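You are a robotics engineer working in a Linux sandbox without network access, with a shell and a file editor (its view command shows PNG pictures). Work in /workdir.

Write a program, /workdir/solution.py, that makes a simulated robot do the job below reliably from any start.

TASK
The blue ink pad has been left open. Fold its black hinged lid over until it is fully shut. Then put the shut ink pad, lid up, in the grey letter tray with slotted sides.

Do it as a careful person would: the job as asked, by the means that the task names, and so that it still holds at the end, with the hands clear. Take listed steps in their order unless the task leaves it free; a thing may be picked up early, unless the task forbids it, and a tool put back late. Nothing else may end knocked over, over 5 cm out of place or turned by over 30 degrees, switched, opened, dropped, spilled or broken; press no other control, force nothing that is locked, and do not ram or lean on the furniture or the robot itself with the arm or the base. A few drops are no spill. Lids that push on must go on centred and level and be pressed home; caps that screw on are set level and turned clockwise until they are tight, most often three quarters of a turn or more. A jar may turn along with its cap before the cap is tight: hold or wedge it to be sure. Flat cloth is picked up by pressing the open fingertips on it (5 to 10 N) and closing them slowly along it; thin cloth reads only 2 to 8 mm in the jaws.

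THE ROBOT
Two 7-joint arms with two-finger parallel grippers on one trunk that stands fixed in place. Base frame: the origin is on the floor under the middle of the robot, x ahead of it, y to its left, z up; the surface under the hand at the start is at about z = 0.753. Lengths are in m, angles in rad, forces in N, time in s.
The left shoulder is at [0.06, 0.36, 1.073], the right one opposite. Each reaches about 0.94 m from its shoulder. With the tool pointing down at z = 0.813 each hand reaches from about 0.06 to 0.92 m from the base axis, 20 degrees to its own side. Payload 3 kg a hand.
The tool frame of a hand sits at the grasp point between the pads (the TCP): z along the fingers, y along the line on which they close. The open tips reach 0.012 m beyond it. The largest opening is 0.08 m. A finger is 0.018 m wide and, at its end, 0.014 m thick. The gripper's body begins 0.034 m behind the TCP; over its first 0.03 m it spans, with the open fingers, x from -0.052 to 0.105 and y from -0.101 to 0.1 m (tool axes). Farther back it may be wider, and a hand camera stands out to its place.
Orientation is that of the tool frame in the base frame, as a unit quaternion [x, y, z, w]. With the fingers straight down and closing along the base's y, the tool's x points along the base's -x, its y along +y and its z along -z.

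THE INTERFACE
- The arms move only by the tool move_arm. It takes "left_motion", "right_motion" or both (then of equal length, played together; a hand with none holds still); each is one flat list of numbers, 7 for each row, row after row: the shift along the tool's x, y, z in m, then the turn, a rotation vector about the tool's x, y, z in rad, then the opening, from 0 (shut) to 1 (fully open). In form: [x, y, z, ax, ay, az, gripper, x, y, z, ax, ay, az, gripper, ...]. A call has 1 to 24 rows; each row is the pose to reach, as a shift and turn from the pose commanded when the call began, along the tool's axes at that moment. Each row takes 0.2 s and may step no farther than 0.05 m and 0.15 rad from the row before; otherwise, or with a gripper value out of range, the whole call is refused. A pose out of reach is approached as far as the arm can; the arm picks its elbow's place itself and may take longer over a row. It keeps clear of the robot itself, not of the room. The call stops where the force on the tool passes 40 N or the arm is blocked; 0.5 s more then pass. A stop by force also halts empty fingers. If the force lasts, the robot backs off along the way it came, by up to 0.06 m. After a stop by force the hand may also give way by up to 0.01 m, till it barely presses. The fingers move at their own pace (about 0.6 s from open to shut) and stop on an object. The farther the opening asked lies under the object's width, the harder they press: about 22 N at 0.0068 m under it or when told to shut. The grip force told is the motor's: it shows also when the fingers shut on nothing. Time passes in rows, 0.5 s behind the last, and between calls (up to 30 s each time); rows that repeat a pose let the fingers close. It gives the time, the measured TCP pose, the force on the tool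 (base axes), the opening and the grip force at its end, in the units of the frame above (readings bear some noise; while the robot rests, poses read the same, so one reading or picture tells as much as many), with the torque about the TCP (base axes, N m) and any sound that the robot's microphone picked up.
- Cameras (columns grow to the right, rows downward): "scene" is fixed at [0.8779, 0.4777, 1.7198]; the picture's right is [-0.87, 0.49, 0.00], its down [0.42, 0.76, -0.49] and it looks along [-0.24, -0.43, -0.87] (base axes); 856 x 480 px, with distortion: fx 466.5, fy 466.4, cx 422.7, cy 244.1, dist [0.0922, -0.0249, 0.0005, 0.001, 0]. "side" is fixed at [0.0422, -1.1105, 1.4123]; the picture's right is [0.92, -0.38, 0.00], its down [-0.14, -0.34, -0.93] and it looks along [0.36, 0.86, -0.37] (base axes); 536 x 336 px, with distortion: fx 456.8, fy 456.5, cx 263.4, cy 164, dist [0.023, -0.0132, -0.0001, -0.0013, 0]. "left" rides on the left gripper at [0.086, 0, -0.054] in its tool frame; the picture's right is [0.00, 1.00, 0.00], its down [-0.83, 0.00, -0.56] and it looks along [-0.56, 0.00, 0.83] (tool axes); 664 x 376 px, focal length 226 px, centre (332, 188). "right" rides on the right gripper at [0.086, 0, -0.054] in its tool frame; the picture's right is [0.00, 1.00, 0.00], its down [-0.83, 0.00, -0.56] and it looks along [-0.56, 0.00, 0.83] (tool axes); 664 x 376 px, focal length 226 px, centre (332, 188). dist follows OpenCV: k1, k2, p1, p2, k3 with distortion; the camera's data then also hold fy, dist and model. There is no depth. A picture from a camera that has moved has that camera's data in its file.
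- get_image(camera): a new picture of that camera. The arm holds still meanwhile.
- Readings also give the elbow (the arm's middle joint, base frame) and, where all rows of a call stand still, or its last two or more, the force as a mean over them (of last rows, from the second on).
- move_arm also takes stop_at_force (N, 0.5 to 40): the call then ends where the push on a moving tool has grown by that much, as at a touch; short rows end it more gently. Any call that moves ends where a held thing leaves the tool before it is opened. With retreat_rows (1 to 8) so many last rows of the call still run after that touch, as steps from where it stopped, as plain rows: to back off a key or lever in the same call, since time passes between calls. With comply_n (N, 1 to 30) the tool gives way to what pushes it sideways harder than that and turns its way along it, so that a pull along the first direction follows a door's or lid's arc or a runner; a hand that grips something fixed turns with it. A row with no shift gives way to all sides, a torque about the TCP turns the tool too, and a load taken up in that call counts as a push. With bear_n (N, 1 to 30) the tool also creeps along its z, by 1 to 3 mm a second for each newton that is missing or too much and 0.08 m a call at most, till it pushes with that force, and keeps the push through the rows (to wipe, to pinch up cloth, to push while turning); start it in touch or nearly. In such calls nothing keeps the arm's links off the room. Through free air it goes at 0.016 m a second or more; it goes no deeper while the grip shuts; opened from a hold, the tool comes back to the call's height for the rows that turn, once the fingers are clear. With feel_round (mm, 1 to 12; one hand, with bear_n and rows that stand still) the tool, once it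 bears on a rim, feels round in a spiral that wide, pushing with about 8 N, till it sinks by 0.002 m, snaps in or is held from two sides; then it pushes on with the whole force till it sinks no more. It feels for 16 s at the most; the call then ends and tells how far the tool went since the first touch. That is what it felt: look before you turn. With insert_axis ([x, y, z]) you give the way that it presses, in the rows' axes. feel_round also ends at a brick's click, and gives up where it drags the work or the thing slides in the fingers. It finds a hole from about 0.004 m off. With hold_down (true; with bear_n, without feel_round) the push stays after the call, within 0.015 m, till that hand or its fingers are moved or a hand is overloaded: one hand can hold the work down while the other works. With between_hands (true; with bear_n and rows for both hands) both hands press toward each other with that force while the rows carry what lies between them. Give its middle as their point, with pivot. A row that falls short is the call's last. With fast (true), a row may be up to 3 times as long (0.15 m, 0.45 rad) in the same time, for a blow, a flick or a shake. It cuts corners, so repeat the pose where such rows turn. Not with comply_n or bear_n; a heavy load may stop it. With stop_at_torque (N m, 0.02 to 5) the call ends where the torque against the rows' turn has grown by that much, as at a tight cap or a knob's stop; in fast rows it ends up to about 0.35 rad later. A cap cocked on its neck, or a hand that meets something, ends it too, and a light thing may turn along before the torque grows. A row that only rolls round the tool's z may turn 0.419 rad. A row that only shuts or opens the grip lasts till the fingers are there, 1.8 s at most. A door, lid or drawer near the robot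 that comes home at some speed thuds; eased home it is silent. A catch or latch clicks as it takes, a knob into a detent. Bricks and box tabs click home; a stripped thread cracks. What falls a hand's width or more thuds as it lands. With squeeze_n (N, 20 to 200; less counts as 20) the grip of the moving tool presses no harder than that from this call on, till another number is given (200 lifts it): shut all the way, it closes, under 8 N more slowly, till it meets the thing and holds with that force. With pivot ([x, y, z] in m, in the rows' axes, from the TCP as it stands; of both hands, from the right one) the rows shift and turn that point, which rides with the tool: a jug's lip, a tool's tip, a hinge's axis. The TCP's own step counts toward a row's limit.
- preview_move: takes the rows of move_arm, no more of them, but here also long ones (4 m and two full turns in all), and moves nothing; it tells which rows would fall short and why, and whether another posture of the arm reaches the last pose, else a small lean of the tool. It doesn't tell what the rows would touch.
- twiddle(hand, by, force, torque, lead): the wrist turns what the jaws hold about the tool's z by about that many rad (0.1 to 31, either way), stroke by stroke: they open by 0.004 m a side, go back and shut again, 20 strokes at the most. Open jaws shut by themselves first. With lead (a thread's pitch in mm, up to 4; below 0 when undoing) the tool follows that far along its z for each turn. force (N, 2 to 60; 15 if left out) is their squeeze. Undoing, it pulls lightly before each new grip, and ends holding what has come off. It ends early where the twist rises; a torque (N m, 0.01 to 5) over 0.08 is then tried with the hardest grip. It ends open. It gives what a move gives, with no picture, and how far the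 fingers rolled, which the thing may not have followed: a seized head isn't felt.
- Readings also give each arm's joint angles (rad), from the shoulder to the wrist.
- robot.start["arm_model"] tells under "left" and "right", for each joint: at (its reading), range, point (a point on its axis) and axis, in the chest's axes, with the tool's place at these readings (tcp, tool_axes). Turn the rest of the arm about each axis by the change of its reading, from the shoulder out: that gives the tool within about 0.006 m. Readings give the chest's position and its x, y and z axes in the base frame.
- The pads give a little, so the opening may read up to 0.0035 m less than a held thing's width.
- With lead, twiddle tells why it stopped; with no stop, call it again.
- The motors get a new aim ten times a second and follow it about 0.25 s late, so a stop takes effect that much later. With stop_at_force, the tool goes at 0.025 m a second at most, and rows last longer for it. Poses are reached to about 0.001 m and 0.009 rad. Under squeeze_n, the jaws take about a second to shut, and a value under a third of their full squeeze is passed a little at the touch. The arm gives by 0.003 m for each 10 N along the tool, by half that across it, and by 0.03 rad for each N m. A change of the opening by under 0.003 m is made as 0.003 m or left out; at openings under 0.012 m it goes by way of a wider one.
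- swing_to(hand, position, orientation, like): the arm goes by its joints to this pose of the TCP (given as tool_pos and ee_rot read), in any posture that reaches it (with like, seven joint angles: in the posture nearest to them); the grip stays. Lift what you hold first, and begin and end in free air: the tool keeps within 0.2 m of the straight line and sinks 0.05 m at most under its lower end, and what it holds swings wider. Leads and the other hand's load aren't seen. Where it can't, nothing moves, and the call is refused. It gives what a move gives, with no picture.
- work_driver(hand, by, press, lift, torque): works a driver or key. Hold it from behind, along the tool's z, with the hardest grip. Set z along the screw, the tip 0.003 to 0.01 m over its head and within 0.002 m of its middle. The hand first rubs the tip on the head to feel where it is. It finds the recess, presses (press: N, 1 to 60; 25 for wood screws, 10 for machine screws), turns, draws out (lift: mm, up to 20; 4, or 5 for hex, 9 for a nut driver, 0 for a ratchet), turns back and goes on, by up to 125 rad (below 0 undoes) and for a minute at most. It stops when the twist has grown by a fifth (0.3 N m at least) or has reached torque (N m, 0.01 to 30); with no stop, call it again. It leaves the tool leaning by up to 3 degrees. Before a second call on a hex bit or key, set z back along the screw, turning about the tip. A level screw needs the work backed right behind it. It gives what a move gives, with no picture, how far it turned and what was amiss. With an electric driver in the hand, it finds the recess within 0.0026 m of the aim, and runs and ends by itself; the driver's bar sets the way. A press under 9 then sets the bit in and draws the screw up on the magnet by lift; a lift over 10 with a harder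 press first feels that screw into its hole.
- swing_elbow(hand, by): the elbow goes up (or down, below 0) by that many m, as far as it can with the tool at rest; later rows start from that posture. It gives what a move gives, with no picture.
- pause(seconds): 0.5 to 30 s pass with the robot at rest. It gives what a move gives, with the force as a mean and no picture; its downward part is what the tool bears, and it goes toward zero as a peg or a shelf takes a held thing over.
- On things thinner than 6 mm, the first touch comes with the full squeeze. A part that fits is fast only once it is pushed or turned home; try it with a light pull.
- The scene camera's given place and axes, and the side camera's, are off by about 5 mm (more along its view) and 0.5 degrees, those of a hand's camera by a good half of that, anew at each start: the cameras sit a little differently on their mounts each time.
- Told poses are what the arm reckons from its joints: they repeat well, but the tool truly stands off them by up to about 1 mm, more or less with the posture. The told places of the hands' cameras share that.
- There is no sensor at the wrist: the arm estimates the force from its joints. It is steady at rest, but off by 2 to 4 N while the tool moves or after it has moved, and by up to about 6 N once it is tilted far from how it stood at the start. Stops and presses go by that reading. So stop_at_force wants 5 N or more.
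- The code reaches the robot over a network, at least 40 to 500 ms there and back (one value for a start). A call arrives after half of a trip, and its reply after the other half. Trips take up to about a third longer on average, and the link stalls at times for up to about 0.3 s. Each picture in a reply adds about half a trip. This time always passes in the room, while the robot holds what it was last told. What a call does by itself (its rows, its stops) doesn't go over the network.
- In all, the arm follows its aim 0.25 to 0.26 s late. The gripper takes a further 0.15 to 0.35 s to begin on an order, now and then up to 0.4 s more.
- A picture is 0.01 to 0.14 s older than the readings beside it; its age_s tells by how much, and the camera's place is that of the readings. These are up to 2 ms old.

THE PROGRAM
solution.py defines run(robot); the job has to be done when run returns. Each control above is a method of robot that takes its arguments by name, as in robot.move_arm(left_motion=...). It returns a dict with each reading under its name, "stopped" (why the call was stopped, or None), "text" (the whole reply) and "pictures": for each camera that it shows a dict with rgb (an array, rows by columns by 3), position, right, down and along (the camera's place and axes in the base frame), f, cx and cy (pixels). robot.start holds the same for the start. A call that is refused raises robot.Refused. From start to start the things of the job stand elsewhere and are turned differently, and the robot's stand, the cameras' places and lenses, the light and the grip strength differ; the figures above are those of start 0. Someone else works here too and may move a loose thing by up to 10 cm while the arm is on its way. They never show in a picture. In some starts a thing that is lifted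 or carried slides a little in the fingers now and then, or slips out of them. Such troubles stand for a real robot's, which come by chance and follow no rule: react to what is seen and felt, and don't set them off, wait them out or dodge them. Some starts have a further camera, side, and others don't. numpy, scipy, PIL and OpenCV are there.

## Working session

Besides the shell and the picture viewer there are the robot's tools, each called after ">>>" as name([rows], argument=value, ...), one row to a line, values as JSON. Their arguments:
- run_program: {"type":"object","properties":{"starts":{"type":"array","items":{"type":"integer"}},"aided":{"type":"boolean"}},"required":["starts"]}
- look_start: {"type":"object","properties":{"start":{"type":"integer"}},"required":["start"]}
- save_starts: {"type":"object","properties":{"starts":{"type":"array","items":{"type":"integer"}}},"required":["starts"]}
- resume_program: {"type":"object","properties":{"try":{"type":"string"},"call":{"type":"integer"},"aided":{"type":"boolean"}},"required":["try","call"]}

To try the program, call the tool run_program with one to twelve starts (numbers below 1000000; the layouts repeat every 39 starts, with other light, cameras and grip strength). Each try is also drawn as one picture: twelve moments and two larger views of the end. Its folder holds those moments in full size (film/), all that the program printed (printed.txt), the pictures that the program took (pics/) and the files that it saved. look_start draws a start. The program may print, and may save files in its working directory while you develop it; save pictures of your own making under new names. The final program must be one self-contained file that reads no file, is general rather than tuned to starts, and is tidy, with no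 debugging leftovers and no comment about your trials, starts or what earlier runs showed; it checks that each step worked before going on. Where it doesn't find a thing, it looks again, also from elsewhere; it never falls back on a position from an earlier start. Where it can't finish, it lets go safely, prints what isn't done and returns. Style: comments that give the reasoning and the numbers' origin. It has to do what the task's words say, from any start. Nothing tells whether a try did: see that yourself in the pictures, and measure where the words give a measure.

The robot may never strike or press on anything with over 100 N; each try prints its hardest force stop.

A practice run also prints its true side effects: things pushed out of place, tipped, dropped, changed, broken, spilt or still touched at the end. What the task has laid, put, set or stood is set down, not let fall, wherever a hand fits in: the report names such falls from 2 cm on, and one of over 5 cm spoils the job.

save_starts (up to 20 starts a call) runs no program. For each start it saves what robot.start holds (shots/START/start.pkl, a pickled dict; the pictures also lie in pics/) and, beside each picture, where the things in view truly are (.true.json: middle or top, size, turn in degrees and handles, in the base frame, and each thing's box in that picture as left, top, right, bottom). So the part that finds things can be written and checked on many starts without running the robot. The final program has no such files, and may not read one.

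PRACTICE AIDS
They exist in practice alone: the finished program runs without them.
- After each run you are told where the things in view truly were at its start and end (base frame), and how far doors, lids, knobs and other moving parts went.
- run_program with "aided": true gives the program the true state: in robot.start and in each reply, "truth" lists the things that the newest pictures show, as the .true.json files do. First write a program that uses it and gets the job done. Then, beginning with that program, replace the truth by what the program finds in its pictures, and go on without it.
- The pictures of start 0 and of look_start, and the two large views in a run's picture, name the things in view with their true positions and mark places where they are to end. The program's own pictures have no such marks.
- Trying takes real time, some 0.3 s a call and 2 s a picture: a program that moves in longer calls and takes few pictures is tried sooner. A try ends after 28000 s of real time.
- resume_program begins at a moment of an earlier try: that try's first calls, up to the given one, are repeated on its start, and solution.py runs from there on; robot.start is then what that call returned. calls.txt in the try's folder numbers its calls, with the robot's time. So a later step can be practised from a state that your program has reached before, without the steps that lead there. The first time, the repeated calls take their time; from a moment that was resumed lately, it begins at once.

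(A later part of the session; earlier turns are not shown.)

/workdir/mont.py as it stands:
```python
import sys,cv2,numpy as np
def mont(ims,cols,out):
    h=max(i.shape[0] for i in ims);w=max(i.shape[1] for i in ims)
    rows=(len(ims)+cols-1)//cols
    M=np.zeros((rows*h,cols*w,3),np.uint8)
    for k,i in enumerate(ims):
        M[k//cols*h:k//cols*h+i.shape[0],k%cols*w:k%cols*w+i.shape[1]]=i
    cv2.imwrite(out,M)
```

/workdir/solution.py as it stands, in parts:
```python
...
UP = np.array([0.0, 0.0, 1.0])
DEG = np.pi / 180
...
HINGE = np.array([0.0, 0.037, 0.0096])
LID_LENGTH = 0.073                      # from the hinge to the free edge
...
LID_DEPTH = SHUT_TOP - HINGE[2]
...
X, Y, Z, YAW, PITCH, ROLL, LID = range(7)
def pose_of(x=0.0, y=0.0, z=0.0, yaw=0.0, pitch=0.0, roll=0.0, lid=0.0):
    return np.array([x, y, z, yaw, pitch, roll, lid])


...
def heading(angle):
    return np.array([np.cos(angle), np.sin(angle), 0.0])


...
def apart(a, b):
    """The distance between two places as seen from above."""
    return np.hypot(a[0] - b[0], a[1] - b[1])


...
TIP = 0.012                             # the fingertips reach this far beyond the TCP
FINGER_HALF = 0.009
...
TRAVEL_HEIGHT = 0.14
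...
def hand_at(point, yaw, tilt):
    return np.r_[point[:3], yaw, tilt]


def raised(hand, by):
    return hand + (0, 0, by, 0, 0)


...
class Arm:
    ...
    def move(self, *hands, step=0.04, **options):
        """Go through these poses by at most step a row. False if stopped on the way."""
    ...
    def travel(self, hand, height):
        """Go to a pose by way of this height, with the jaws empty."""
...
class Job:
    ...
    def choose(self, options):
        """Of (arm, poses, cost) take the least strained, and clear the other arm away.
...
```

```bash
cd /workdir && cat src/e_job.py; cat devwrap.py build.sh dev.py
```

```text
# ---------------------------------------------------------------------------
# The job
# ---------------------------------------------------------------------------

# The pad is gripped with the hand tilted. That reaches 0.08 m farther than fingers
# straight down, which the tray needs; it also lifts the camera over the tray's walls
# and points it straight down at the pad.
GRIP_TILT = 33 * DEG
GRIP_HEIGHT = TIP * np.cos(GRIP_TILT) + FINGER_HALF * np.sin(GRIP_TILT) + 0.0015

# At that tilt, the corners of what hangs below the tray's rim, seen from above as
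# (towards the camera, sideways) from the TCP: the pad, the hand's body, the block on its back.
HAND_OUTLINE = np.array([(ahead, side * aside) for side in (-1, 1) for ahead, aside in
                         ((0.055, 0.036), (0.004, 0.101), (-0.061, 0.101), (-0.089, 0.019))])

# A true outline scores 0.4 to 0.7; wood grain and shadows stay under 0.25.
FOUND = 0.3

# The part of the desk that the arms reach, as a circle.
WORK_MIDDLE, WORK_RADIUS = (0.65, 0.0), 0.55

# Heights over the grip pose: the fingertips 0.01 m over the lid, and the pad's underside
# clear of the 0.08 m high stamp and the tray's rim.
HOVER, CARRY = SHUT_TOP + 0.009, 0.105


def room_in_tray(tray, middle, yaw, outline):
    """The least gap between an outline so placed and the tray's walls; below 0 outside."""
    points = middle[:3] + outline @ [heading(yaw), heading(yaw + np.pi / 2)]
    local = (points - tray[:3]) @ axes_of(tray)
    return np.min(TRAY_SIZE / 2 - TRAY_WALL - abs(local[:, :2]))


def lid_pusher(pad, angle, yaw):
    """The pose of upright fingers that push the lid, at this angle, from behind."""
    back = heading(pad[YAW] + np.pi / 2)
    along, outward = UP * np.sin(angle) - back * np.cos(angle), UP * np.cos(angle) + back * np.sin(angle)
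    edge = pad[:3] + HINGE[1] * back + HINGE[2] * UP + LID_LENGTH * along + LID_DEPTH * outward
    # While the lid leans back, its edge rides on the fingers' side; past upright their
    # tips ride on its back. Either way they overlap by 0.012 m, for errors in height.
    touch = edge - 0.012 * (UP if angle > np.pi / 2 else along)
    # Over the top the fingers rise no farther. The edge then slides up them, and that
    # friction holds the light pad down on the desk instead of lifting it.
    touch[2] = min(touch[2], pad[Z] + 0.064)
    return hand_at(touch + FINGER_HALF * back + TIP * UP, yaw, 0)


class Job:
    def __init__(self, robot):
        self.robot = robot
        self.arms = [Arm(robot, "left"), Arm(robot, "right")]
        self.desk = DESK_GUESS
        self.tray = None
        self.pad = None
        self.hint = None            # where to look for the pad first
        self.latched = False
        self.set_down = False       # the pad was let go at rest on the tray's floor
        pictures = robot.start["pictures"]
        self.first_views = ([arm.look(pictures.get(arm.name)) for arm in self.arms]
                            + [View(pictures["scene"]) if "scene" in pictures else self.scene()])

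    def scene(self):
        return View(self.robot.get_image(camera="scene")["pictures"]["scene"])

    def on_desk(self, place):
        return np.r_[place[:2], self.desk]

    # -- Choosing and moving a hand ------------------------------------------

    def choose(self, options):
        """Of (arm, poses, cost) take the least strained, and clear the other arm away.
        Changing arms takes time, so it counts as a strain."""
        costs = [arm.strain(*hands) + cost + 1.5 * (arm is not self.arm) for arm, hands, cost in options]
        if np.isinf(min(costs)):
            raise Setback("neither arm reaches the place")
        self.arm, hands, _ = options[np.argmin(costs)]
        self.make_room(hands[0])
        return hands

    def make_room(self, place):
        """Fold the idle arm up, swung outwards till it is two hands' widths from place."""
        idle = self.other(self.arm)
        for swing in idle.side * np.arange(0, 80, 15) * DEG:
            rest = hand_at(idle.shoulder + 0.33 * heading(swing) + 0.08 * UP, swing + np.pi, 0)
            if apart(rest, place) > 0.45:
                break
        if idle.hand[Z] < rest[Z] - 0.02 or apart(idle.hand, place) < min(apart(rest, place), 0.45) - 0.04:
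            idle.travel(rest, self.desk + TRAVEL_HEIGHT + 0.04)

    def other(self, arm):
        return self.arms[arm is self.arms[0]]

    def look_at(self, place, distance=0.25):
        """A view of a place on the desk from above."""
        place = self.on_desk(place)
        sight = np.array([-0.375, 0.0, 0.927])      # tool axes: mid-picture, above the fingers
        options = []
        for arm, tilt, turn in product(self.arms, (15 * DEG, GRIP_TILT), np.arange(-4, 4) * np.pi / 4):
            hand = hand_at(place, arm.hand[YAW] + turn, tilt)
            hand[:3] -= tool_axes(hand) @ (CAMERA + distance * sight)
            options.append((arm, [hand], np.linalg.norm((arm.unwound(hand) - arm.hand)[3:])))
        hand, = self.choose(options)
        self.arm.jaws = 1.0
        self.arm.travel(hand, self.desk + TRAVEL_HEIGHT)
        return self.arm.look()

    def views_over(self, places, distance=0.25):
        """(place, view) for the given places, then for a grid over the whole work area."""
        grid = product((0.4, 0.6, 0.8), (-0.35, 0.0, 0.3))
        for source in (places, grid):
            for place in source:
                try:
                    yield self.on_desk(place), self.look_at(place, distance)
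                except Setback:
                    continue

    # -- Finding things ------------------------------------------------------

    def find_tray(self, views):
        """Views are the hands', then the scene camera's. That one is too coarsely placed
        to set the pad down by, so it only tells where to look."""
        fits = search_tray(views, self.on_desk(WORK_MIDDLE), WORK_RADIUS)
        self.tray, score = best_of(fits[:-1])
        # From afar, a fit that is off by one slot can still score 0.4.
        if score > 0.45:
            return
        for place, view in self.views_over([best_of(fits)[0]] if fits else [], 0.33):
            self.tray, score = best_of(search_tray([view], place, 0.25))
            if score > FOUND:
                return
        raise Stuck("the letter tray was not found")

    def pad_places(self):
        """Likely places of the pad, the cheapest to come by first."""
        if self.hint is not None:
            yield self.hint
        views = self.first_views if self.hint is None else [self.arm.look(), self.scene()]
        looks = [(FELT_TOP, FELT_SIZE, FELT_EDGE, like_felt), (SHUT_TOP, PAD_SIZE, BLACK_EDGE, like_lid)]
        for top, *look in looks[::-1 if self.latched else 1]:
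            middle = self.on_desk(WORK_MIDDLE) + top * UP
            for _, x, y, _ in find_rectangles(views, middle, WORK_RADIUS, 0.004, *look, 3):
                yield x, y

    def find_pad(self):
        for place, view in self.views_over(self.pad_places()):
            # The inside of an open lid looks much like a shut pad, so the felt goes first.
            pad, score = search_open_pad(view, place, 0.16)
            if score > FOUND:
                self.latched = False
                break
            pad, score = search_shut_pad(view, place, 0.16)
            if pad is not None and self.pad is not None:
                # The outline does not show the hinge's side; it is where it was last seen.
                pad[YAW] = self.pad[YAW] + wrap(pad[YAW] - self.pad[YAW], np.pi)
            if score > FOUND:
                break
            if pad is not None and not self.latched:
                spread = pose_of(0.008, 0.008, 0.005, 5 * DEG, lid=15 * DEG)
                pad, score = best_of(fit_open_pad([view], pad + pose_of(yaw=flip, lid=35 * DEG), spread)
                                     for flip in (0, np.pi))
                if score > FOUND:
                    break
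        else:
            raise Stuck("the ink pad was not found")
        if self.pad is None:
            self.desk = pad[Z]
        self.pad = self.hint = pad

    def pad_in_tray(self):
        corners = np.array(list(product((-0.5, 0.5), repeat=2))) * PAD_SIZE
        return room_in_tray(self.tray, self.pad, self.pad[YAW], corners) > -0.01

    # -- Shutting the lid ----------------------------------------------------

    def fold_lid(self):
        pad, options = self.pad, []
        back = heading(pad[YAW] + np.pi / 2)
        # Leading with the camera's side keeps the felt in sight, so that is preferred.
        for arm, (turn, cost) in product(self.arms, ((-np.pi / 2, 0), (np.pi / 2, 0.4))):
            behind = lid_pusher(pad, max(pad[LID], np.pi / 2), pad[YAW] + turn)
            behind[:3] += 0.018 * back - 0.003 * UP
            above = hand_at(np.r_[behind[:2], pad[Z] + TRAVEL_HEIGHT], behind[YAW], 20 * DEG)
            options.append((arm, [above, behind, lid_pusher(pad, 0, behind[YAW])], cost))
        above, behind, _ = self.choose(options)
        arm = self.arm

        # Fingers a little apart push at two points, so the pad does not swivel.
        arm.jaws = 0.3
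        arm.travel(above, self.desk + TRAVEL_HEIGHT)
        self.confirm_open_pad()
        if not arm.move(behind, step=0.005, stop_at_force=8):
            raise Setback("the fingers met something behind the lid")
        pad = self.confirm_open_pad()

        # The catch begins to resist at 3 degrees; the last 12 are left to a slow touch.
        angles = np.linspace(max(pad[LID], np.pi / 2), 12 * DEG, 16)
        arm.clicked = False
        arm.move(*(lid_pusher(pad, angle, behind[YAW]) for angle in angles), step=0.012, stop_at_force=10)
        shut = lid_pusher(pad, 0, behind[YAW])
        if apart(arm.hand, shut) > 0.015:
            raise Setback("the lid resisted on the way")
        arm.creep(raised(shut, -0.008))
        self.latched = arm.clicked

    def confirm_open_pad(self):
        """Check from where the hand is that nobody has moved the pad."""
        spread = pose_of(0.004, 0.004, 0.004, 3 * DEG, lid=3 * DEG)
        pad, score = fit_open_pad([self.arm.look()], self.pad, spread)
        if score < FOUND or apart(pad, self.pad) > 0.008:
            raise Setback("the ink pad is not where it was")
        return pad

    def press_lid(self):
        """Press near the free edge, harder and harder, till the catch takes."""
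        top = self.pad[:3] - 0.02 * heading(self.pad[YAW] + np.pi / 2) + (SHUT_TOP + TIP) * UP
        hand, = self.choose([(arm, [hand_at(top, self.pad[YAW] + turn, 0)], 0)
                             for arm in self.arms for turn in (-np.pi / 2, np.pi / 2)])
        arm = self.arm
        arm.jaws, arm.clicked = 0.3, False
        arm.travel(raised(hand, 0.025), self.desk + TRAVEL_HEIGHT)
        if not arm.creep(raised(hand, -0.01)):
            raise Setback("the fingers missed the lid")
        for force in (10, 17, 24, 30):
            if not arm.clicked:
                arm.stay(6, bear_n=force)
        # A lid that bears the whole press lying flat, with no click, was home already.
        self.latched = arm.clicked or (arm.force[2] > 20 and abs(arm.hand[Z] - hand[Z]) < 0.005)

    # -- Moving the pad ------------------------------------------------------

    def tray_spot(self, arm):
        """Where this arm can set the pad down with its hand clear of the walls, or None.
        Room beyond 0.03 m is worth nothing, so then the arm stays less stretched."""
        tray, spots = self.tray, []
        axes = axes_of(tray)
        for quarter, x, y in product(range(4), np.linspace(-0.06, 0.06, 41), np.linspace(-0.06, 0.06, 21)):
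            hand = hand_at(tray[:3] + axes @ (x, y, TRAY_FLOOR + GRIP_HEIGHT),
                           tray[YAW] + quarter * np.pi / 2, GRIP_TILT)
            room = room_in_tray(tray, hand, hand[YAW], HAND_OUTLINE)
            if room > 0.003 and np.isfinite(arm.strain(hand, raised(hand, CARRY), reach=FULL_REACH)):
                spots.append((hand, min(room, 0.03) - 0.1 * arm.stretch(hand)))
        return best_of(spots)[0]

    def grip_on(self, pad, yaw):
        """The grip on the pad's long sides whose yaw is nearest the given one."""
        return hand_at(pad[:3] + GRIP_HEIGHT * UP, yaw + wrap(pad[YAW] - yaw, np.pi), GRIP_TILT)

    def relay_spot(self):
        """A bare place on the desk where this arm can leave the pad for the other,
        turned so that the other's tilted hand reaches it best."""
        giver, taker = self.arm, self.other(self.arm)
        line = np.arange(-0.3, 0.3, 0.004)
        cells = self.pad[:3] + np.dstack([*np.meshgrid(line, line), np.zeros((len(line),) * 2)])
        local = (cells - self.pad[:3]) @ axes_of(self.pad)
        bare = np.all(abs(local[..., :2]) < PAD_SIZE / 2 + 0.015, -1)
        for view in (*self.first_views, giver.look(), self.scene()):
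            bare |= bare_desk(view, cells)
        # Pad and open fingers cover a square of 0.15 m.
        clutter = ndimage.uniform_filter(1.0 - bare, 38, mode="constant", cval=1)
        spots = []
        for place, cluttered in zip(cells[::5, ::5].reshape(-1, 3), clutter[::5, ::5].ravel()):
            taken = hand_at(place + GRIP_HEIGHT * UP, bearing(place - taker.shoulder), GRIP_TILT)
            for given in (taken, taken + (0, 0, 0, np.pi, 0)):
                strain = (giver.strain(given, raised(given, CARRY))
                          + taker.strain(taken, reach=EASY_REACH - 0.03))
                if np.isfinite(strain):
                    spots.append((given, -3 * cluttered - apart(place, self.pad) - 0.03 * strain))
        if not spots:
            raise Stuck("no place on the desk is in reach of both arms")
        return best_of(spots)[0]

    def pick_up(self, grip):
        arm = self.arm
        arm.jaws = 1.0
        arm.travel(raised(grip, HOVER), self.desk + TRAVEL_HEIGHT)
        # The jaws have 4 mm to spare on each side, so aim by a look from right above the lid.
        pad, score = fit_shut_pad(arm.look(), self.pad, pose_of(0.005, 0.005, 0.004, 3 * DEG))
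        if score < FOUND or apart(pad, self.pad) > 0.01:
            raise Setback("the ink pad is not where it was")
        self.pad = self.hint = pad
        grip = self.grip_on(pad, grip[YAW])
        arm.move(raised(grip, HOVER - 0.005), step=0.005)
        if not arm.move(grip, step=0.0012, stop_at_force=6):
            if arm.hand[Z] > grip[Z] + 0.004:
                raise Setback("a finger came down on something")
            arm.move(raised(arm.hand, 0.001))
        arm.set_jaws(0.0)
        if not arm.holds_pad():
            raise Setback("the jaws did not close on the ink pad")
        self.set_down = False
        self.carry(raised(grip, CARRY), step=0.015)
        if self.sag(arm.look()) > 0.007:
            # Half of the fingers' hold is gone; that would not last the way.
            self.put_down(grip)
            raise Setback("the ink pad slid in the fingers")

    def carry(self, *hands, **options):
        """Move with the pad. False if stopped by a touch."""
        free = self.arm.move(*hands, **options)
        self.hint = self.arm.hand
        if not self.arm.holds_pad():
            raise Setback("the ink pad slipped out of the fingers")
        return free

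    def held_pad(self, view):
        """The pad's pose in the fingers. It can have slid down or along, or swivelled."""
        hand = self.arm.hand
        gripped = pose_of(*hand[:2], hand[Z] - GRIP_HEIGHT, hand[YAW])
        pad, score = best_of(fit([view], shut_model, gripped - pose_of(z=drop),
                                 pose_of(0.004, 0.004, 0.004, 1 * DEG, 5 * DEG)) for drop in (0, 0.008))
        return pad if score > FOUND else gripped

    def sag(self, view):
        """How much lower than when it was gripped the held pad's lowest edge hangs."""
        pad = self.held_pad(view)
        return self.arm.hand[Z] - GRIP_HEIGHT - pad[Z] + abs(np.sin(pad[PITCH])) * PAD_SIZE[0] / 2

    def put_down(self, spot):
        """Lower the pad till it rests, and only then let go."""
        arm = self.arm
        # A pad that has slid can hang up to the whole grip height lower.
        self.carry(raised(spot, GRIP_HEIGHT + 0.004), step=0.005, stop_at_force=7)
        for _ in range(4):
            touched = not self.carry(raised(spot, -0.008), step=0.001, stop_at_force=5)
            # A stop that comes early is a rest only if the pad is seen to hang that much lower.
            gap = arm.hand[Z] - spot[Z]
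            if not touched or gap < 0.005 or gap - self.sag(arm.look()) < 0.005:
                break
        else:
            raise Setback("something is in the way of setting the ink pad down")
        arm.set_jaws(1.0)
        arm.move(raised(arm.hand, HOVER), step=0.008)

    def put_in_tray(self, spot):
        arm = self.arm
        for _ in range(3):
            self.make_room(spot)
            self.carry(raised(spot, CARRY), step=0.025)
            view = arm.look()
            held = shut_box(self.held_pad(view))
            view.hide([held._replace(half=held.half + 0.003)])
            tray, score = best_of(search_tray([view], self.on_desk(self.tray), 0.12)
                                  + [fit_tray(view, self.tray, 0.012)])
            if score > FOUND:
                self.tray = tray
            spot = self.tray_spot(arm)
            if spot is None or score < FOUND:
                raise Setback("the letter tray is not where it was")
            if apart(spot, arm.hand) < 0.03:
                break
        self.carry(raised(spot, TRAY_RIM + 0.01), step=0.015)
        self.put_down(spot)
        self.set_down = True

    def move_pad(self):
        spots = {arm: self.tray_spot(arm) for arm in self.arms}
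        if all(spot is None for spot in spots.values()):
            raise Stuck("neither arm reaches into the letter tray")
        grips = [self.grip_on(self.pad, self.pad[YAW] + flip) for flip in (0, np.pi)]
        grip, _ = self.choose([(arm, [grip, raised(grip, CARRY)], 10 * (spots[arm] is None))
                               for arm in self.arms for grip in grips])
        spot = spots[self.arm]
        relay = self.relay_spot() if spot is None else None
        try:
            self.pick_up(grip)
            if relay is None:
                self.put_in_tray(spot)
            else:
                self.carry(raised(relay, CARRY), step=0.025)
                self.put_down(relay)
        finally:
            if self.arm.holds_pad():
                # Whatever went wrong, the place it came from is known to take it.
                above = raised(grip, CARRY)
                self.carry(raised(self.arm.hand, above[Z] - self.arm.hand[Z]), above, step=0.02)
                self.put_down(grip)

    # -- The whole -----------------------------------------------------------

    def next_step(self):
        """Look at the pad and do what it needs next. True once it needs nothing."""
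        self.find_pad()
        if self.tray is None:
            self.find_tray(self.first_views)
        if self.pad[LID] > 0:
            self.fold_lid()
        elif not self.latched:
            self.press_lid()
        elif self.set_down and self.pad_in_tray():
            return True
        else:
            self.move_pad()
        return False

    def clear_hand(self):
        """Let go, and lift the hand straight out of the work."""
        arm = self.arm
        if arm.jaws == 0:
            arm.set_jaws(1.0)
        arm.move(raised(arm.hand, max(self.desk + TRAVEL_HEIGHT - arm.hand[Z], 0)), step=0.02)

    def work(self):
        # Three rounds do it when nothing goes wrong; each slip costs another.
        for _ in range(40):
            try:
                if self.next_step():
                    return
            except (Setback, self.robot.Refused) as trouble:
                print(f"Looking again: {trouble}.")
                self.clear_hand()
        raise Stuck("too many steps went wrong")


def run(robot):
    job = Job(robot)
    try:
        job.work()
        print("Done: the ink pad lies shut, lid up, in the letter tray.")
    except Stuck as reason:
        job.clear_hand()
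        undone = "the ink pad is not set down in the tray"
        print(f"Not done: {'' if job.latched else 'the lid is not shut and '}{undone}; {reason}.")

# ---- development logging
import pickle as _pk, traceback as _tb
_run=run
def run(robot):
    f=open('out.txt','w'); LOG=[]; T={}; G=globals(); cur={}
    def P(*a): print(*a,file=f,flush=True)
    def fp(p): return 'None' if p is None else '(%.4f %.4f %.4f '%tuple(p[:3])+' '.join('%.1f'%(x/DEG) for x in p[3:])+')'
    def upd(r):
        for t in r.get('truth',[]) or []:
            if not (t['name']=='letter tray' and 'top' not in t): T[t['name']]=t
    def ts():
        if 'ink pad' not in T: return ''
        p=T['ink pad']; return f"TRUE {p['centre'][:2]} z{p['foot_top_z'][0]} y{p['yaw']} t{p['tilt']} lid{T.get('ink pad lid',{}).get('now')}"
    class Rb:
        Refused=robot.Refused; start=robot.start
        def __getattr__(s,n):
            def call(**k):
                r=getattr(robot,n)(**k); upd(r); cur['n']=cur.get('n',0)+1
                if n=='get_image':
                    c=k['camera']; a=cur.get('last',robot.start)
                    LOG.append(dict(n=cur['n'],cam=c,pic=r['pictures'][c],truth=dict(T),by=[x.name for x in _tb.extract_stack()][-6:-1],tool=(np.array(a[c+'_tool_pos']),Rotation.from_quat(a[c+'_ee_rot']).as_matrix(),a[c+'_opening']) if c in('left','right') else None))
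                    P(cur['n'],'PIC',len(LOG)-1,c,ts())
                elif 'time' in r:
                    cur['last']=r; h=k.get('hand') or ('left' if 'left_motion' in k else 'right')
                    P(cur['n'],r['time'],n[:5],h[0],r[h+'_tool_pos'],'F',r[h+'_contact_force'],r[h+'_opening'],'q',r[h+'_joint angles'],[x[:70] for x in r['text'].split('chest axes')[1].split('\n')[1:]])
                return r
            return call
    def spy(name):
        o=G[name]
        def w(*a,**k):
            r=o(*a,**k); by=_tb.extract_stack()[-2].name
            if by!='<genexpr>': P('   *',name,by,[(fp(p),round(float(s),2)) for p,s in (r if isinstance(r,list) else [r])])
            return r
        G[name]=w
    for n in ('search_open_pad','search_shut_pad','search_tray','fit_open_pad','fit_shut_pad','fit_tray'): spy(n)
    def spym(name):
        o=getattr(Job,name)
        def w(s,*a,**k):
            P('>>',name)
            try: r=o(s,*a,**k)
            except Exception as e: P('!!',name,repr(e)[:150]); raise
            if r is not None: P('<<',name,fp(r) if np.ndim(r)==1 and len(r)>3 else np.round(r,4).tolist())
            return r
        setattr(Job,name,w)
    for n in ('fold_lid','press_lid','pick_up','put_down','put_in_tray','relay_spot','tray_spot','sag','find_tray','route','drag_pad','draw_tray'):
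        if hasattr(Job,n): spym(n)
    upd(robot.start)
    try: _run(Rb())
    finally: _pk.dump((robot.start,LOG),open('log.pkl','wb')); P('END',ts())
#!/bin/bash
cd /workdir; cat src/*.py > solution.py; [ "$1" = dev ] && cat devwrap.py $2 >> solution.py; python3 -c "import solution" && wc -l solution.py
import glob,pickle,sys,time
exec(''.join(open(f).read() for f in sorted(glob.glob('/workdir/src/*.py'))))
from mont import mont
np.set_printoptions(suppress=True,precision=2,linewidth=170)
def truepad(T):
    P=T['ink pad']; return pose_of(*P['centre'][:2],P['foot_top_z'][0],P['yaw']*DEG,lid=T['ink pad lid']['now']*DEG)
def draw(pic,view,model,pose,img=None,col=(0,255,0)):
    if img is None: img=np.ascontiguousarray((255*(pic['rgb'][...,::-1]/255.)**.55).astype(np.uint8))
    e=model(pose,view.eye)
    for a,b in view.project(e.ends[e.shown]):
        a,b=a+(b-a)*.25,b+(a-b)*.25
        cv2.line(img,tuple(np.int32(a*16).tolist()),tuple(np.int32(b*16).tolist()),col,1,cv2.LINE_AA,4)
    return img
```

```bash
cd /workdir; head -40 runs/009_start1/out.txt | cut -c1-220; echo; head -45 runs/009_start14/out.txt | cut -c1-220
```

```text
1 3.6 move_ l [0.3899, 0.3596, 1.1523] F [0.5, 0.0, 0.2] 0.0801 q [0.068, -0.742, -0.054, 2.531, -0.035, 1.347, 0.035] []
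2 5.9 move_ r [0.7602, -0.1626, 0.9222] F [1.1, -0.5, 2.8] 0.0801 q [0.197, 0.944, 0.108, 0.963, -0.017, 1.491, 0.278] []
3 PIC 0 right TRUE [0.714, -0.159] z0.758 y166.0 t0 lid125.2
   * search_open_pad find_pad [('(0.7170 -0.1595 0.7489 165.8 0.0 0.0 121.9)', 0.61)]
>> find_tray
   * search_tray find_tray [('(0.9320 0.2258 0.7551 44.7 0.0 0.0 0.0)', 0.52), ('(0.9529 0.2142 0.7538 45.2 0.0 0.0 0.0)', 0.55), ('(0.9341 0.2284 0.7507 44.2 0.0 0.0 0.0)', 0.48)]
>> fold_lid
4 12.3 move_ r [0.6901, -0.2644, 0.8909] F [1.1, -1.0, 0.9] 0.0245 q [0.075, 0.574, 0.175, 1.719, -0.466, 1.068, -0.831] []
5 PIC 1 right TRUE [0.714, -0.159] z0.758 y166.0 t0 lid125.2
   * fit_open_pad confirm_open_pad [('(0.7199 -0.1579 0.7550 166.0 0.0 0.0 127.3)', 0.78)]
6 16.4 move_ r [0.6903, -0.2666, 0.8132] F [1.1, -0.9, 0.2] 0.0245 q [-0.119, 0.658, 0.279, 1.859, -0.279, 0.661, -0.991] []
7 PIC 2 right TRUE [0.714, -0.159] z0.758 y166.0 t0 lid125.2
   * fit_open_pad confirm_open_pad [('(0.7170 -0.1595 0.7489 165.8 0.0 0.0 121.9)', 0.0)]
!! fold_lid Setback('the ink pad is not where it was')
8 18.1 move_ r [0.6898, -0.2666, 0.8886] F [0.6, -0.1, 1.2] 0.0245 q [-0.152, 0.515, 0.323, 1.873, -0.225, 0.789, -1.026] []
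9 20.1 move_ r [0.7275, -0.1219, 0.9223] F [0.4, 0.1, 2.1] 0.0794 q [0.216, 0.773, 0.255, 1.3, -0.401, 1.281, -0.745] []
10 PIC 3 right TRUE [0.714, -0.159] z0.758 y166.0 t0 lid125.2
   * search_open_pad find_pad [('(0.7157 -0.1587 0.7526 165.9 0.0 0.0 126.4)', 0.64)]
>> fold_lid
11 22.3 move_ r [0.6879, -0.2693, 0.8927] F [0.3, -0.4, 2.6] 0.0241 q [0.056, 0.565, 0.188, 1.73, -0.471, 1.07, -0.833] []
12 PIC 4 right TRUE [0.714, -0.159] z0.758 y166.0 t0 lid125.2
   * fit_open_pad confirm_open_pad [('(0.7162 -0.1580 0.7558 166.1 0.0 0.0 125.9)', 0.79)]
13 26.4 move_ r [0.6888, -0.2685, 0.8131] F [-1.6, -0.1, -0.3] 0.0241 q [-0.133, 0.654, 0.288, 1.869, -0.291, 0.658, -0.99] []
14 PIC 5 right TRUE [0.714, -0.159] z0.758 y166.0 t0 lid125.2
   * fit_open_pad confirm_open_pad [('(0.7157 -0.1587 0.7526 165.9 0.0 0.0 126.4)', 0.0)]
!! fold_lid Setback('the ink pad is not where it was')
15 28.1 move_ r [0.6882, -0.2682, 0.8891] F [-0.5, -0.9, -0.9] 0.0241 q [-0.166, 0.51, 0.335, 1.883, -0.232, 0.785, -1.026] []
16 29.8 move_ r [0.7253, -0.1224, 0.9225] F [1.0, -0.4, 1.0] 0.0801 q [0.204, 0.766, 0.271, 1.312, -0.405, 1.279, -0.747] []
17 PIC 6 right TRUE [0.714, -0.159] z0.758 y166.0 t0 lid125.2
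   * search_open_pad find_pad [('(0.7153 -0.1576 0.7488 166.0 0.0 0.0 121.4)', 0.63)]
>> fold_lid
18 32.8 move_ r [0.69, -0.2615, 0.8898] F [0.9, 0.5, 2.1] 0.0241 q [0.056, 0.583, 0.201, 1.71, -0.476, 1.079, -0.819] []
19 PIC 7 right TRUE [0.714, -0.159] z0.758 y166.0 t0 lid125.2
   * fit_open_pad confirm_open_pad [('(0.7146 -0.1551 0.7535 166.5 0.0 0.0 118.5)', 0.74)]
20 37.6 move_ r [0.6887, -0.2643, 0.8126] F [0.5, -0.4, 0.5] 0.0241 q [-0.157, 0.663, 0.321, 1.866, -0.33, 0.661, -0.963] []
21 PIC 8 right TRUE [0.714, -0.159] z0.758 y166.0 t0 lid125.2
   * fit_open_pad confirm_open_pad [('(0.7153 -0.1576 0.7488 166.0 0.0 0.0 121.4)', 0.0)]
!! fold_lid Setback('the ink pad is not where it was')
22 39.3 move_ r [0.6883, -0.2645, 0.8897] F [0.5, 0.4, -0.6] 0.0241 q [-0.197, 0.52, 0.377, 1.874, -0.258, 0.799, -1.012] []
23 40.9 move_ r [0.7246, -0.12, 0.9223] F [0.8, -0.7, 1.6] 0.0801 q [0.188, 0.77, 0.3, 1.316, -0.435, 1.279, -0.731] []

1 4.0 move_ l [0.3894, 0.3601, 1.1527] F [-0.7, -0.5, 2.1] 0.0799 q [0.218, -0.749, -0.169, 2.524, -0.117, 1.36, 0.117] []
2 6.2 move_ r [0.6061, -0.2114, 0.9241] F [0.2, 0.2, 2.0] 0.0799 q [0.089, 0.372, 0.169, 1.927, 0.005, 1.103, 0.255] []
3 PIC 0 right TRUE [0.568, -0.212] z0.754 y30.0 t0 lid125.2
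   * search_open_pad find_pad [('(0.5698 -0.2119 0.7537 29.6 0.0 0.0 126.2)', 0.48)]
>> find_tray
   * search_tray find_tray [('(0.8264 0.3351 0.7562 46.1 0.0 0.0 0.0)', 0.55), ('(0.8328 0.3280 0.7577 47.7 0.0 0.0 0.0)', 0.68), ('(0.8205 0.3344 0.7563 47.2 0.0 0.0 0.0)', 0.52)]
>> fold_lid
4 14.5 move_ r [0.5138, -0.1139, 0.8929] F [-0.2, 0.2, 0.3] 0.0244 q [0.183, 0.229, 0.387, 2.297, -0.66, 0.759, -1.019] []
5 PIC 1 right TRUE [0.568, -0.212] z0.754 y30.0 t0 lid125.2
   * fit_open_pad confirm_open_pad [('(0.5689 -0.2105 0.7532 29.6 0.0 0.0 126.1)', 0.62)]
6 18.9 move_ r [0.5129, -0.1128, 0.815] F [0.8, -0.5, 1.2] 0.0244 q [0.003, 0.428, 0.454, 2.316, -0.415, 0.476, -1.29] []
7 PIC 2 right TRUE [0.568, -0.212] z0.754 y30.0 t0 lid125.2
   * fit_open_pad confirm_open_pad [('(0.5695 -0.2109 0.7521 29.7 0.0 0.0 125.1)', 0.64)]
8 26.0 move_ r [0.5756, -0.2223, 0.793] F [-0.3, -0.5, 0.5] 0.0244 q [-0.173, 0.51, 0.387, 2.246, -0.424, 0.452, -1.529] []
9 31.6 move_ r [0.577, -0.2239, 0.7745] F [-0.1, -0.9, 0.9] 0.0244 q [-0.15, 0.557, 0.358, 2.229, -0.454, 0.421, -1.51] []
10 32.6 move_ r [0.577, -0.2237, 0.7736] F [0.5, -0.6, 1.0] 0.0244 q [-0.14, 0.557, 0.347, 2.229, -0.466, 0.417, -1.497] []
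11 34.7 move_ r [0.5514, -0.1773, 0.9276] F [0.3, -0.9, 1.1] 0.0799 q [-0.091, 0.159, 0.501, 2.302, -0.518, 0.74, -1.293] []
12 PIC 3 right TRUE [0.631, -0.321] z0.754 y30.0 t0 lid142.0
   * search_open_pad find_pad [('(0.6318 -0.3201 0.7530 29.4 0.0 0.0 144.1)', 0.72)]
>> fold_lid
13 37.5 move_ r [0.5688, -0.2099, 0.8929] F [-0.4, -1.1, 2.2] 0.0239 q [-0.077, 0.25, 0.422, 2.288, -0.726, 0.698, -1.176] []
14 PIC 4 right TRUE [0.631, -0.321] z0.754 y30.0 t0 lid142.0
   * fit_open_pad confirm_open_pad [('(0.6311 -0.3190 0.7533 29.3 0.0 0.0 144.1)', 0.66)]
15 42.8 move_ r [0.5689, -0.2083, 0.7966] F [-0.1, -1.1, 0.8] 0.0239 q [-0.237, 0.518, 0.478, 2.248, -0.518, 0.48, -1.424] []
16 PIC 5 right TRUE [0.631, -0.321] z0.754 y30.0 t0 lid142.0
   * fit_open_pad confirm_open_pad [('(0.6300 -0.3203 0.7531 29.2 0.0 0.0 141.5)', 0.64)]
17 50.8 move_ r [0.6361, -0.331, 0.794] F [0.7, 0.2, 0.9] 0.0239 q [-0.422, 0.611, 0.45, 2.08, -0.482, 0.555, -1.714] []
18 56.4 move_ r [0.6373, -0.3334, 0.7772] F [-2.2, -0.3, 4.7] 0.0239 q [-0.4, 0.648, 0.417, 2.066, -0.513, 0.527, -1.695] []
19 57.6 move_ r [0.6373, -0.3333, 0.7773] F [-0.7, -0.5, 0.4] 0.0239 q [-0.398, 0.646, 0.415, 2.066, -0.511, 0.527, -1.686] ['stopped in row 1 (right hand): the force on the tool changed by as muc']
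20 59.5 move_ r [0.6125, -0.2867, 0.9272] F [1.1, 0.0, 1.4] 0.0798 q [-0.339, 0.234, 0.517, 2.224, -0.579, 0.702, -1.478] []
21 PIC 6 right TRUE [0.656, -0.369] z0.754 y29.0 t0 lid178.0
   * search_open_pad find_pad [('(0.6584 -0.3673 0.7480 28.8 0.0 0.0 169.3)', 0.64)]
>> fold_lid
22 62.2 move_ r [0.5922, -0.2475, 0.8932] F [1.3, -1.4, 1.1] 0.0239 q [-0.22, 0.284, 0.485, 2.251, -0.768, 0.7, -1.216] []
23 PIC 7 right TRUE [0.656, -0.369] z0.754 y29.0 t0 lid178.0
   * fit_open_pad confirm_open_pad [('(0.6581 -0.3674 0.7484 29.0 0.0 0.0 170.7)', 0.6)]
24 68.3 move_ r [0.5925, -0.2469, 0.7753] F [0.4, -1.2, 0.8] 0.0239 q [-0.318, 0.607, 0.478, 2.176, -0.675, 0.497, -1.375] []
25 69.9 move_ r [0.5924, -0.2466, 0.7671] F [1.0, -0.7, 0.7] 0.0239 q [-0.333, 0.634, 0.485, 2.169, -0.667, 0.482, -1.403] ['stopped in row 3 (right hand): the force on the tool changed by as muc']
!! fold_lid Setback('the fingers met something behind the lid')
26 72.1 move_ r [0.5914, -0.2473, 0.8935] F [0.4, 0.3, 0.8] 0.0239 q [-0.52, 0.339, 0.726, 2.238, -0.379, 0.677, -1.604] []
27 74.2 move_ r [0.6404, -0.3339, 0.9279] F [-0.5, -0.9, -0.2] 0.0797 q [-0.478, 0.304, 0.576, 2.147, -0.63, 0.723, -1.532] []
28 PIC 8 right TRUE [0.656, -0.369] z0.754 y29.0 t0 lid178.0
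   * search_open_pad find_pad [('(0.6573 -0.3668 0.7521 28.3 0.0 0.0 177.7)', 0.61)]
>> fold_lid
29 77.0 move_ r [0.5914, -0.2461, 0.8937] F [0.5, -0.8, -0.6] 0.0237 q [-0.295, 0.297, 0.569, 2.248, -0.801, 0.721, -1.183] []
```

```bash
cd /workdir && cat > exp_push.py <<'EOF'

def run(robot):
    f=open('out.txt','w'); T={}
    def P(*a): print(*a,file=f,flush=True)
    def upd(r):
        for t in r.get('truth',[]) or []: T[t['name']]=t
    def tp():
        Q=T['ink pad']; return pose_of(*Q['centre'][:2],Q['foot_top_z'][0],Q['yaw']*DEG,lid=T['ink pad lid']['now']*DEG)
    upd(robot.start); job=Job(robot); pad=tp(); job.desk=pad[Z]
    back=heading(pad[YAW]+np.pi/2)
    def pusher(angle,yaw):
        along, outward = UP * np.sin(angle) - back * np.cos(angle), UP * np.cos(angle) + back * np.sin(angle)
        edge = pad[:3] + HINGE[1] * back + HINGE[2] * UP + LID_LENGTH * along + LID_DEPTH * outward
        touch = edge - 0.012 * (UP if angle > np.pi / 2 else along)
        return hand_at(touch + FINGER_HALF * back + TIP * UP, yaw, 0)
    options=[]
    for arm, (turn, cost) in product(job.arms, ((-np.pi / 2, 0), (np.pi / 2, 0.4))):
        behind = pusher(pad[LID], pad[YAW] + turn); behind[:3] += 0.018 * back
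        above = hand_at(np.r_[behind[:2], pad[Z] + TRAVEL_HEIGHT], behind[YAW], 0)
        options.append((arm, [above, behind, pusher(0, behind[YAW])], cost))
    above,behind,_=job.choose(options); arm=job.arm; arm.jaws=0.3
    arm.travel(above,job.desk+TRAVEL_HEIGHT); arm.move(behind,step=0.01)
    out=[]
    for a in (125,117,109,100,90,75,60):
        arm.move(pusher(a*DEG,behind[YAW]),step=0.005)
        upd(robot.get_image(camera='scene')); q=tp()
        out.append('%d:%.0f/%.0fmm'%(a,q[LID]/DEG,1000*apart(q,pad)))
    P(' '.join(out))
    arm.move(raised(arm.hand,0.1))
EOF
cat src/*.py exp_push.py > solution.py; python3 -c "import solution"
```

```text
(no output)
```

>>> run_program(starts=[14,1,4,5], aided=true)

```text
start 14: the program ran to its end; ended at 24 s after 18 calls; force stops 0; side effects: none; picture: runs/010_start14/film.png
truly, at the start (base frame, m): ink pad lid middle [0.537, -0.157, 0.791], turned to 125.2 degrees (shut 0.0, open 178.0); ink pad middle [0.568, -0.212, 0.761], turned 30.0 degrees; letter tray top [0.827, 0.34, 0.758], turned -133.0 degrees; rubber stamp middle [0.606, 0.107, 0.793], turned -56.0 degrees; loose order slip middle [0.624, 0.27, 0.755], its own corners [[0.561, 0.281, 0.755], [0.635, 0.206, 0.755], [0.687, 0.259, 0.755], [0.613, 0.333, 0.755]], 100% lying open; loose job slip middle [0.707, 0.024, 0.755], its own corners [[0.645, 0.038, 0.755], [0.715, -0.04, 0.755], [0.77, 0.01, 0.755], [0.7, 0.088, 0.755]], 100% lying open; slip pad middle [0.762, 0.119, 0.758], turned -41.0 degrees
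truly, at the end (base frame, m): ink pad lid middle [0.584, -0.164, 0.789], turned to 128.0 degrees (shut 0.0, open 178.0); ink pad middle [0.631, -0.208, 0.761], turned 47.0 degrees; letter tray top [0.827, 0.34, 0.758], turned -133.0 degrees; loose job slip middle [0.707, 0.024, 0.755], its own corners [[0.645, 0.038, 0.755], [0.715, -0.04, 0.755], [0.77, 0.01, 0.755], [0.7, 0.088, 0.755]], 100% lying open; rubber stamp middle [0.606, 0.107, 0.793], turned -56.0 degrees; pen middle [0.856, -0.152, 0.759], turned -61.0 degrees; pencil middle [0.892, -0.132, 0.758], turned -52.0 degrees; paper scrap middle [0.9, -0.249, 0.757], turned -136.0 degrees; slip pad middle [0.762, 0.119, 0.758], turned -41.0 degrees
truly, parts that move: ink pad lid turns from 0 (shut) to 178 (open) degrees: 125.2 at the start, 125.2 to 128 on the way, 128 at the end

start 1: the program ran to its end; ended at 20 s after 18 calls; force stops 0; side effects: none; picture: runs/010_start1/film.png
truly, at the start (base frame, m): ink pad lid middle [0.699, -0.221, 0.794], turned to 125.2 degrees (shut 0.0, open 178.0); ink pad middle [0.714, -0.159, 0.765], turned 166.0 degrees; letter tray top [0.921, 0.23, 0.762], turned -136.0 degrees; loose order slip middle [0.716, 0.168, 0.758], its own corners [[0.653, 0.182, 0.758], [0.724, 0.105, 0.758], [0.778, 0.155, 0.758], [0.707, 0.232, 0.758]], 100% lying open; rubber stamp middle [0.691, 0.007, 0.797], turned -59.0 degrees; box lid middle [0.502, 0.493, 0.838], turned -49.0 degrees; loose job slip middle [0.789, -0.08, 0.758], its own corners [[0.727, -0.063, 0.758], [0.794, -0.145, 0.758], [0.851, -0.098, 0.758], [0.784, -0.016, 0.758]], 100% lying open; slip pad middle [0.848, 0.012, 0.762], turned -44.0 degrees; letter tray middle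 [0.921, 0.23, 0.79], turned -136.0 degrees
truly, at the end (base frame, m): ink pad lid middle [0.71, -0.178, 0.804], turned to 65.3 degrees (shut 0.0, open 178.0); ink pad middle [0.716, -0.152, 0.765], turned 166.0 degrees; letter tray top [0.921, 0.23, 0.762], turned -136.0 degrees; loose job slip middle [0.789, -0.08, 0.758], its own corners [[0.727, -0.063, 0.758], [0.794, -0.145, 0.758], [0.851, -0.098, 0.758], [0.784, -0.016, 0.758]], 100% lying open; rubber stamp middle [0.691, 0.007, 0.797], turned -59.0 degrees; pen middle [0.93, -0.263, 0.763], turned -64.0 degrees; slip pad middle [0.848, 0.012, 0.762], turned -44.0 degrees; pencil middle [0.966, -0.244, 0.761], turned -55.0 degrees; box lid middle [0.502, 0.493, 0.838], turned -49.0 degrees; paper scrap middle [0.97, -0.361, 0.761], turned -138.0 degrees; eraser middle [1.052, -0.242, 0.763], turned -119.0 degrees; loose order slip middle [0.716, 0.168, 0.758], its own corners [[0.653, 0.182, 0.758], [0.724, 0.105, 0.758], [0.778, 0.155, 0.758], [0.707, 0.232, 0.758]], 100% lying open
truly, parts that move: ink pad lid turns from 0 (shut) to 178 (open) degrees: 125.2 at the start, 65.3 to 125.2 on the way, 65.3 at the end; punch lever turns from 0 (shut) to 17 (open) degrees: -0 at the start, -0 to -0 on the way, -0 at the end

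start 4: the program ran to its end; ended at 31 s after 18 calls; force stops 0; side effects: none; picture: runs/010_start4/film.png
truly, at the start (base frame, m): ink pad lid middle [0.328, -0.005, 0.784], turned to 125.2 degrees (shut 0.0, open 178.0); ink pad middle [0.282, -0.05, 0.755], turned -46.0 degrees; letter tray top [0.863, 0.141, 0.752], turned -173.0 degrees; pen middle [0.569, -0.255, 0.753], turned -101.0 degrees; pencil middle [0.61, -0.263, 0.752], turned -92.0 degrees; eraser middle [0.678, -0.313, 0.754], turned -156.0 degrees; paper scrap middle [0.541, -0.358, 0.751], turned -176.0 degrees; loose order slip middle [0.662, 0.217, 0.748], its own corners [[0.62, 0.266, 0.748], [0.629, 0.162, 0.748], [0.703, 0.168, 0.748], [0.694, 0.273, 0.748]], 100% lying open; rubber stamp middle [0.544, 0.104, 0.787], turned -96.0 degrees; white tub middle [0.674, -0.474, 0.798], turned -172.0 degrees; paper scrap middle [0.76, -0.342, 0.749], turned -136.0 degrees; marker pen middle [0.836, -0.277, 0.757], turned -161.0 degrees; loose job slip middle [0.568, -0.025, 0.749], its own corners [[0.529, 0.026, 0.748], [0.533, -0.079, 0.748], [0.607, -0.076, 0.748], [0.603, 0.029, 0.748]], 100% lying open; slip pad middle [0.671, 0.012, 0.752], turned -81.0 degrees; letter tray middle [0.863, 0.141, 0.78], turned -173.0 degrees; punch lever middle [0.876, -0.114, 0.803], turned to -0.0 degrees (shut 0.0, open 17.0)
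truly, at the end (base frame, m): ink pad lid middle [0.296, -0.036, 0.794], turned to 65.0 degrees (shut 0.0, open 178.0); ink pad middle [0.277, -0.055, 0.755], turned -46.0 degrees; letter tray top [0.863, 0.141, 0.752], turned -173.0 degrees; rubber stamp middle [0.544, 0.104, 0.787], turned -96.0 degrees; loose job slip middle [0.568, -0.025, 0.749], its own corners [[0.529, 0.026, 0.748], [0.533, -0.079, 0.748], [0.607, -0.076, 0.748], [0.603, 0.029, 0.748]], 100% lying open; pen middle [0.569, -0.255, 0.753], turned -101.0 degrees; slip pad middle [0.671, 0.012, 0.752], turned -81.0 degrees; pencil middle [0.61, -0.263, 0.752], turned -92.0 degrees; paper scrap middle [0.541, -0.358, 0.751], turned -176.0 degrees
truly, parts that move: ink pad lid turns from 0 (shut) to 178 (open) degrees: 125.2 at the start, 65 to 125.2 on the way, 65 at the end; punch lever turns from 0 (shut) to 17 (open) degrees: -0 at the start, -0 to -0 on the way, -0 at the end

start 5: the program ran to its end; ended at 22 s after 18 calls; force stops 0; side effects: none; picture: runs/010_start5/film.png
truly, at the start (base frame, m): ink pad lid middle [0.397, -0.088, 0.783], turned to 125.2 degrees (shut 0.0, open 178.0); ink pad middle [0.407, -0.151, 0.754], turned 9.0 degrees; letter tray top [0.874, 0.183, 0.751], turned -173.0 degrees; rubber stamp middle [0.557, 0.143, 0.786], turned -96.0 degrees; loose order slip middle [0.673, 0.258, 0.747], its own corners [[0.631, 0.306, 0.747], [0.641, 0.202, 0.747], [0.715, 0.209, 0.747], [0.705, 0.314, 0.747]], 100% lying open; loose job slip middle [0.582, 0.015, 0.747], its own corners [[0.542, 0.066, 0.747], [0.547, -0.039, 0.747], [0.621, -0.036, 0.747], [0.616, 0.069, 0.747]], 100% lying open; white tub middle [0.692, -0.433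, 0.797], turned -172.0 degrees; slip pad middle [0.684, 0.053, 0.751], turned -81.0 degrees; paper scrap middle [0.558, -0.318, 0.75], turned -176.0 degrees; pen middle [0.584, -0.216, 0.752], turned -101.0 degrees; eraser middle [0.694, -0.272, 0.753], turned -156.0 degrees; hand brush middle [0.738, -0.568, 0.765], turned -176.0 degrees; pencil middle [0.625, -0.222, 0.751], turned -92.0 degrees; paper scrap middle [0.564, -0.634, 0.749], turned -177.0 degrees; paper scrap middle [0.777, -0.301, 0.748], turned -136.0 degrees; paper scrap middle [0.57, -0.672, 0.75], turned -166.0 degrees
truly, at the end (base frame, m): ink pad lid middle [0.404, -0.131, 0.793], turned to 64.7 degrees (shut 0.0, open 178.0); ink pad middle [0.408, -0.158, 0.754], turned 9.0 degrees; letter tray top [0.874, 0.183, 0.751], turned -173.0 degrees; pen middle [0.584, -0.216, 0.752], turned -101.0 degrees; loose job slip middle [0.582, 0.015, 0.747], its own corners [[0.542, 0.066, 0.747], [0.547, -0.039, 0.747], [0.621, -0.036, 0.747], [0.616, 0.069, 0.747]], 100% lying open; pencil middle [0.625, -0.222, 0.751], turned -92.0 degrees; paper scrap middle [0.558, -0.318, 0.75], turned -176.0 degrees; rubber stamp middle [0.557, 0.143, 0.786], turned -96.0 degrees; eraser middle [0.694, -0.272, 0.753], turned -156.0 degrees; slip pad middle [0.684, 0.053, 0.751], turned -81.0 degrees; white tub middle [0.692, -0.433, 0.797], turned -172.0 degrees; paper scrap middle [0.777, -0.301, 0.748], turned -136.0 degrees
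truly, parts that move: ink pad lid turns from 0 (shut) to 178 (open) degrees: 125.2 at the start, 64.7 to 125.2 on the way, 64.7 at the end
```

```bash
cd /workdir && tail -n 3 runs/010_start*/out.txt
```

```text
==> runs/010_start1/out.txt <==
125:125/1mm 117:120/4mm 109:114/6mm 100:105/7mm 90:95/7mm 75:81/7mm 60:65/7mm

==> runs/010_start14/out.txt <==
125:125/60mm 117:125/60mm 109:125/60mm 100:125/60mm 90:126/62mm 75:126/62mm 60:128/63mm

==> runs/010_start4/out.txt <==
125:125/1mm 117:120/4mm 109:114/6mm 100:105/7mm 90:95/7mm 75:80/7mm 60:65/7mm

==> runs/010_start5/out.txt <==
125:125/1mm 117:120/4mm 109:113/5mm 100:105/7mm 90:94/7mm 75:80/7mm 60:65/7mm
```

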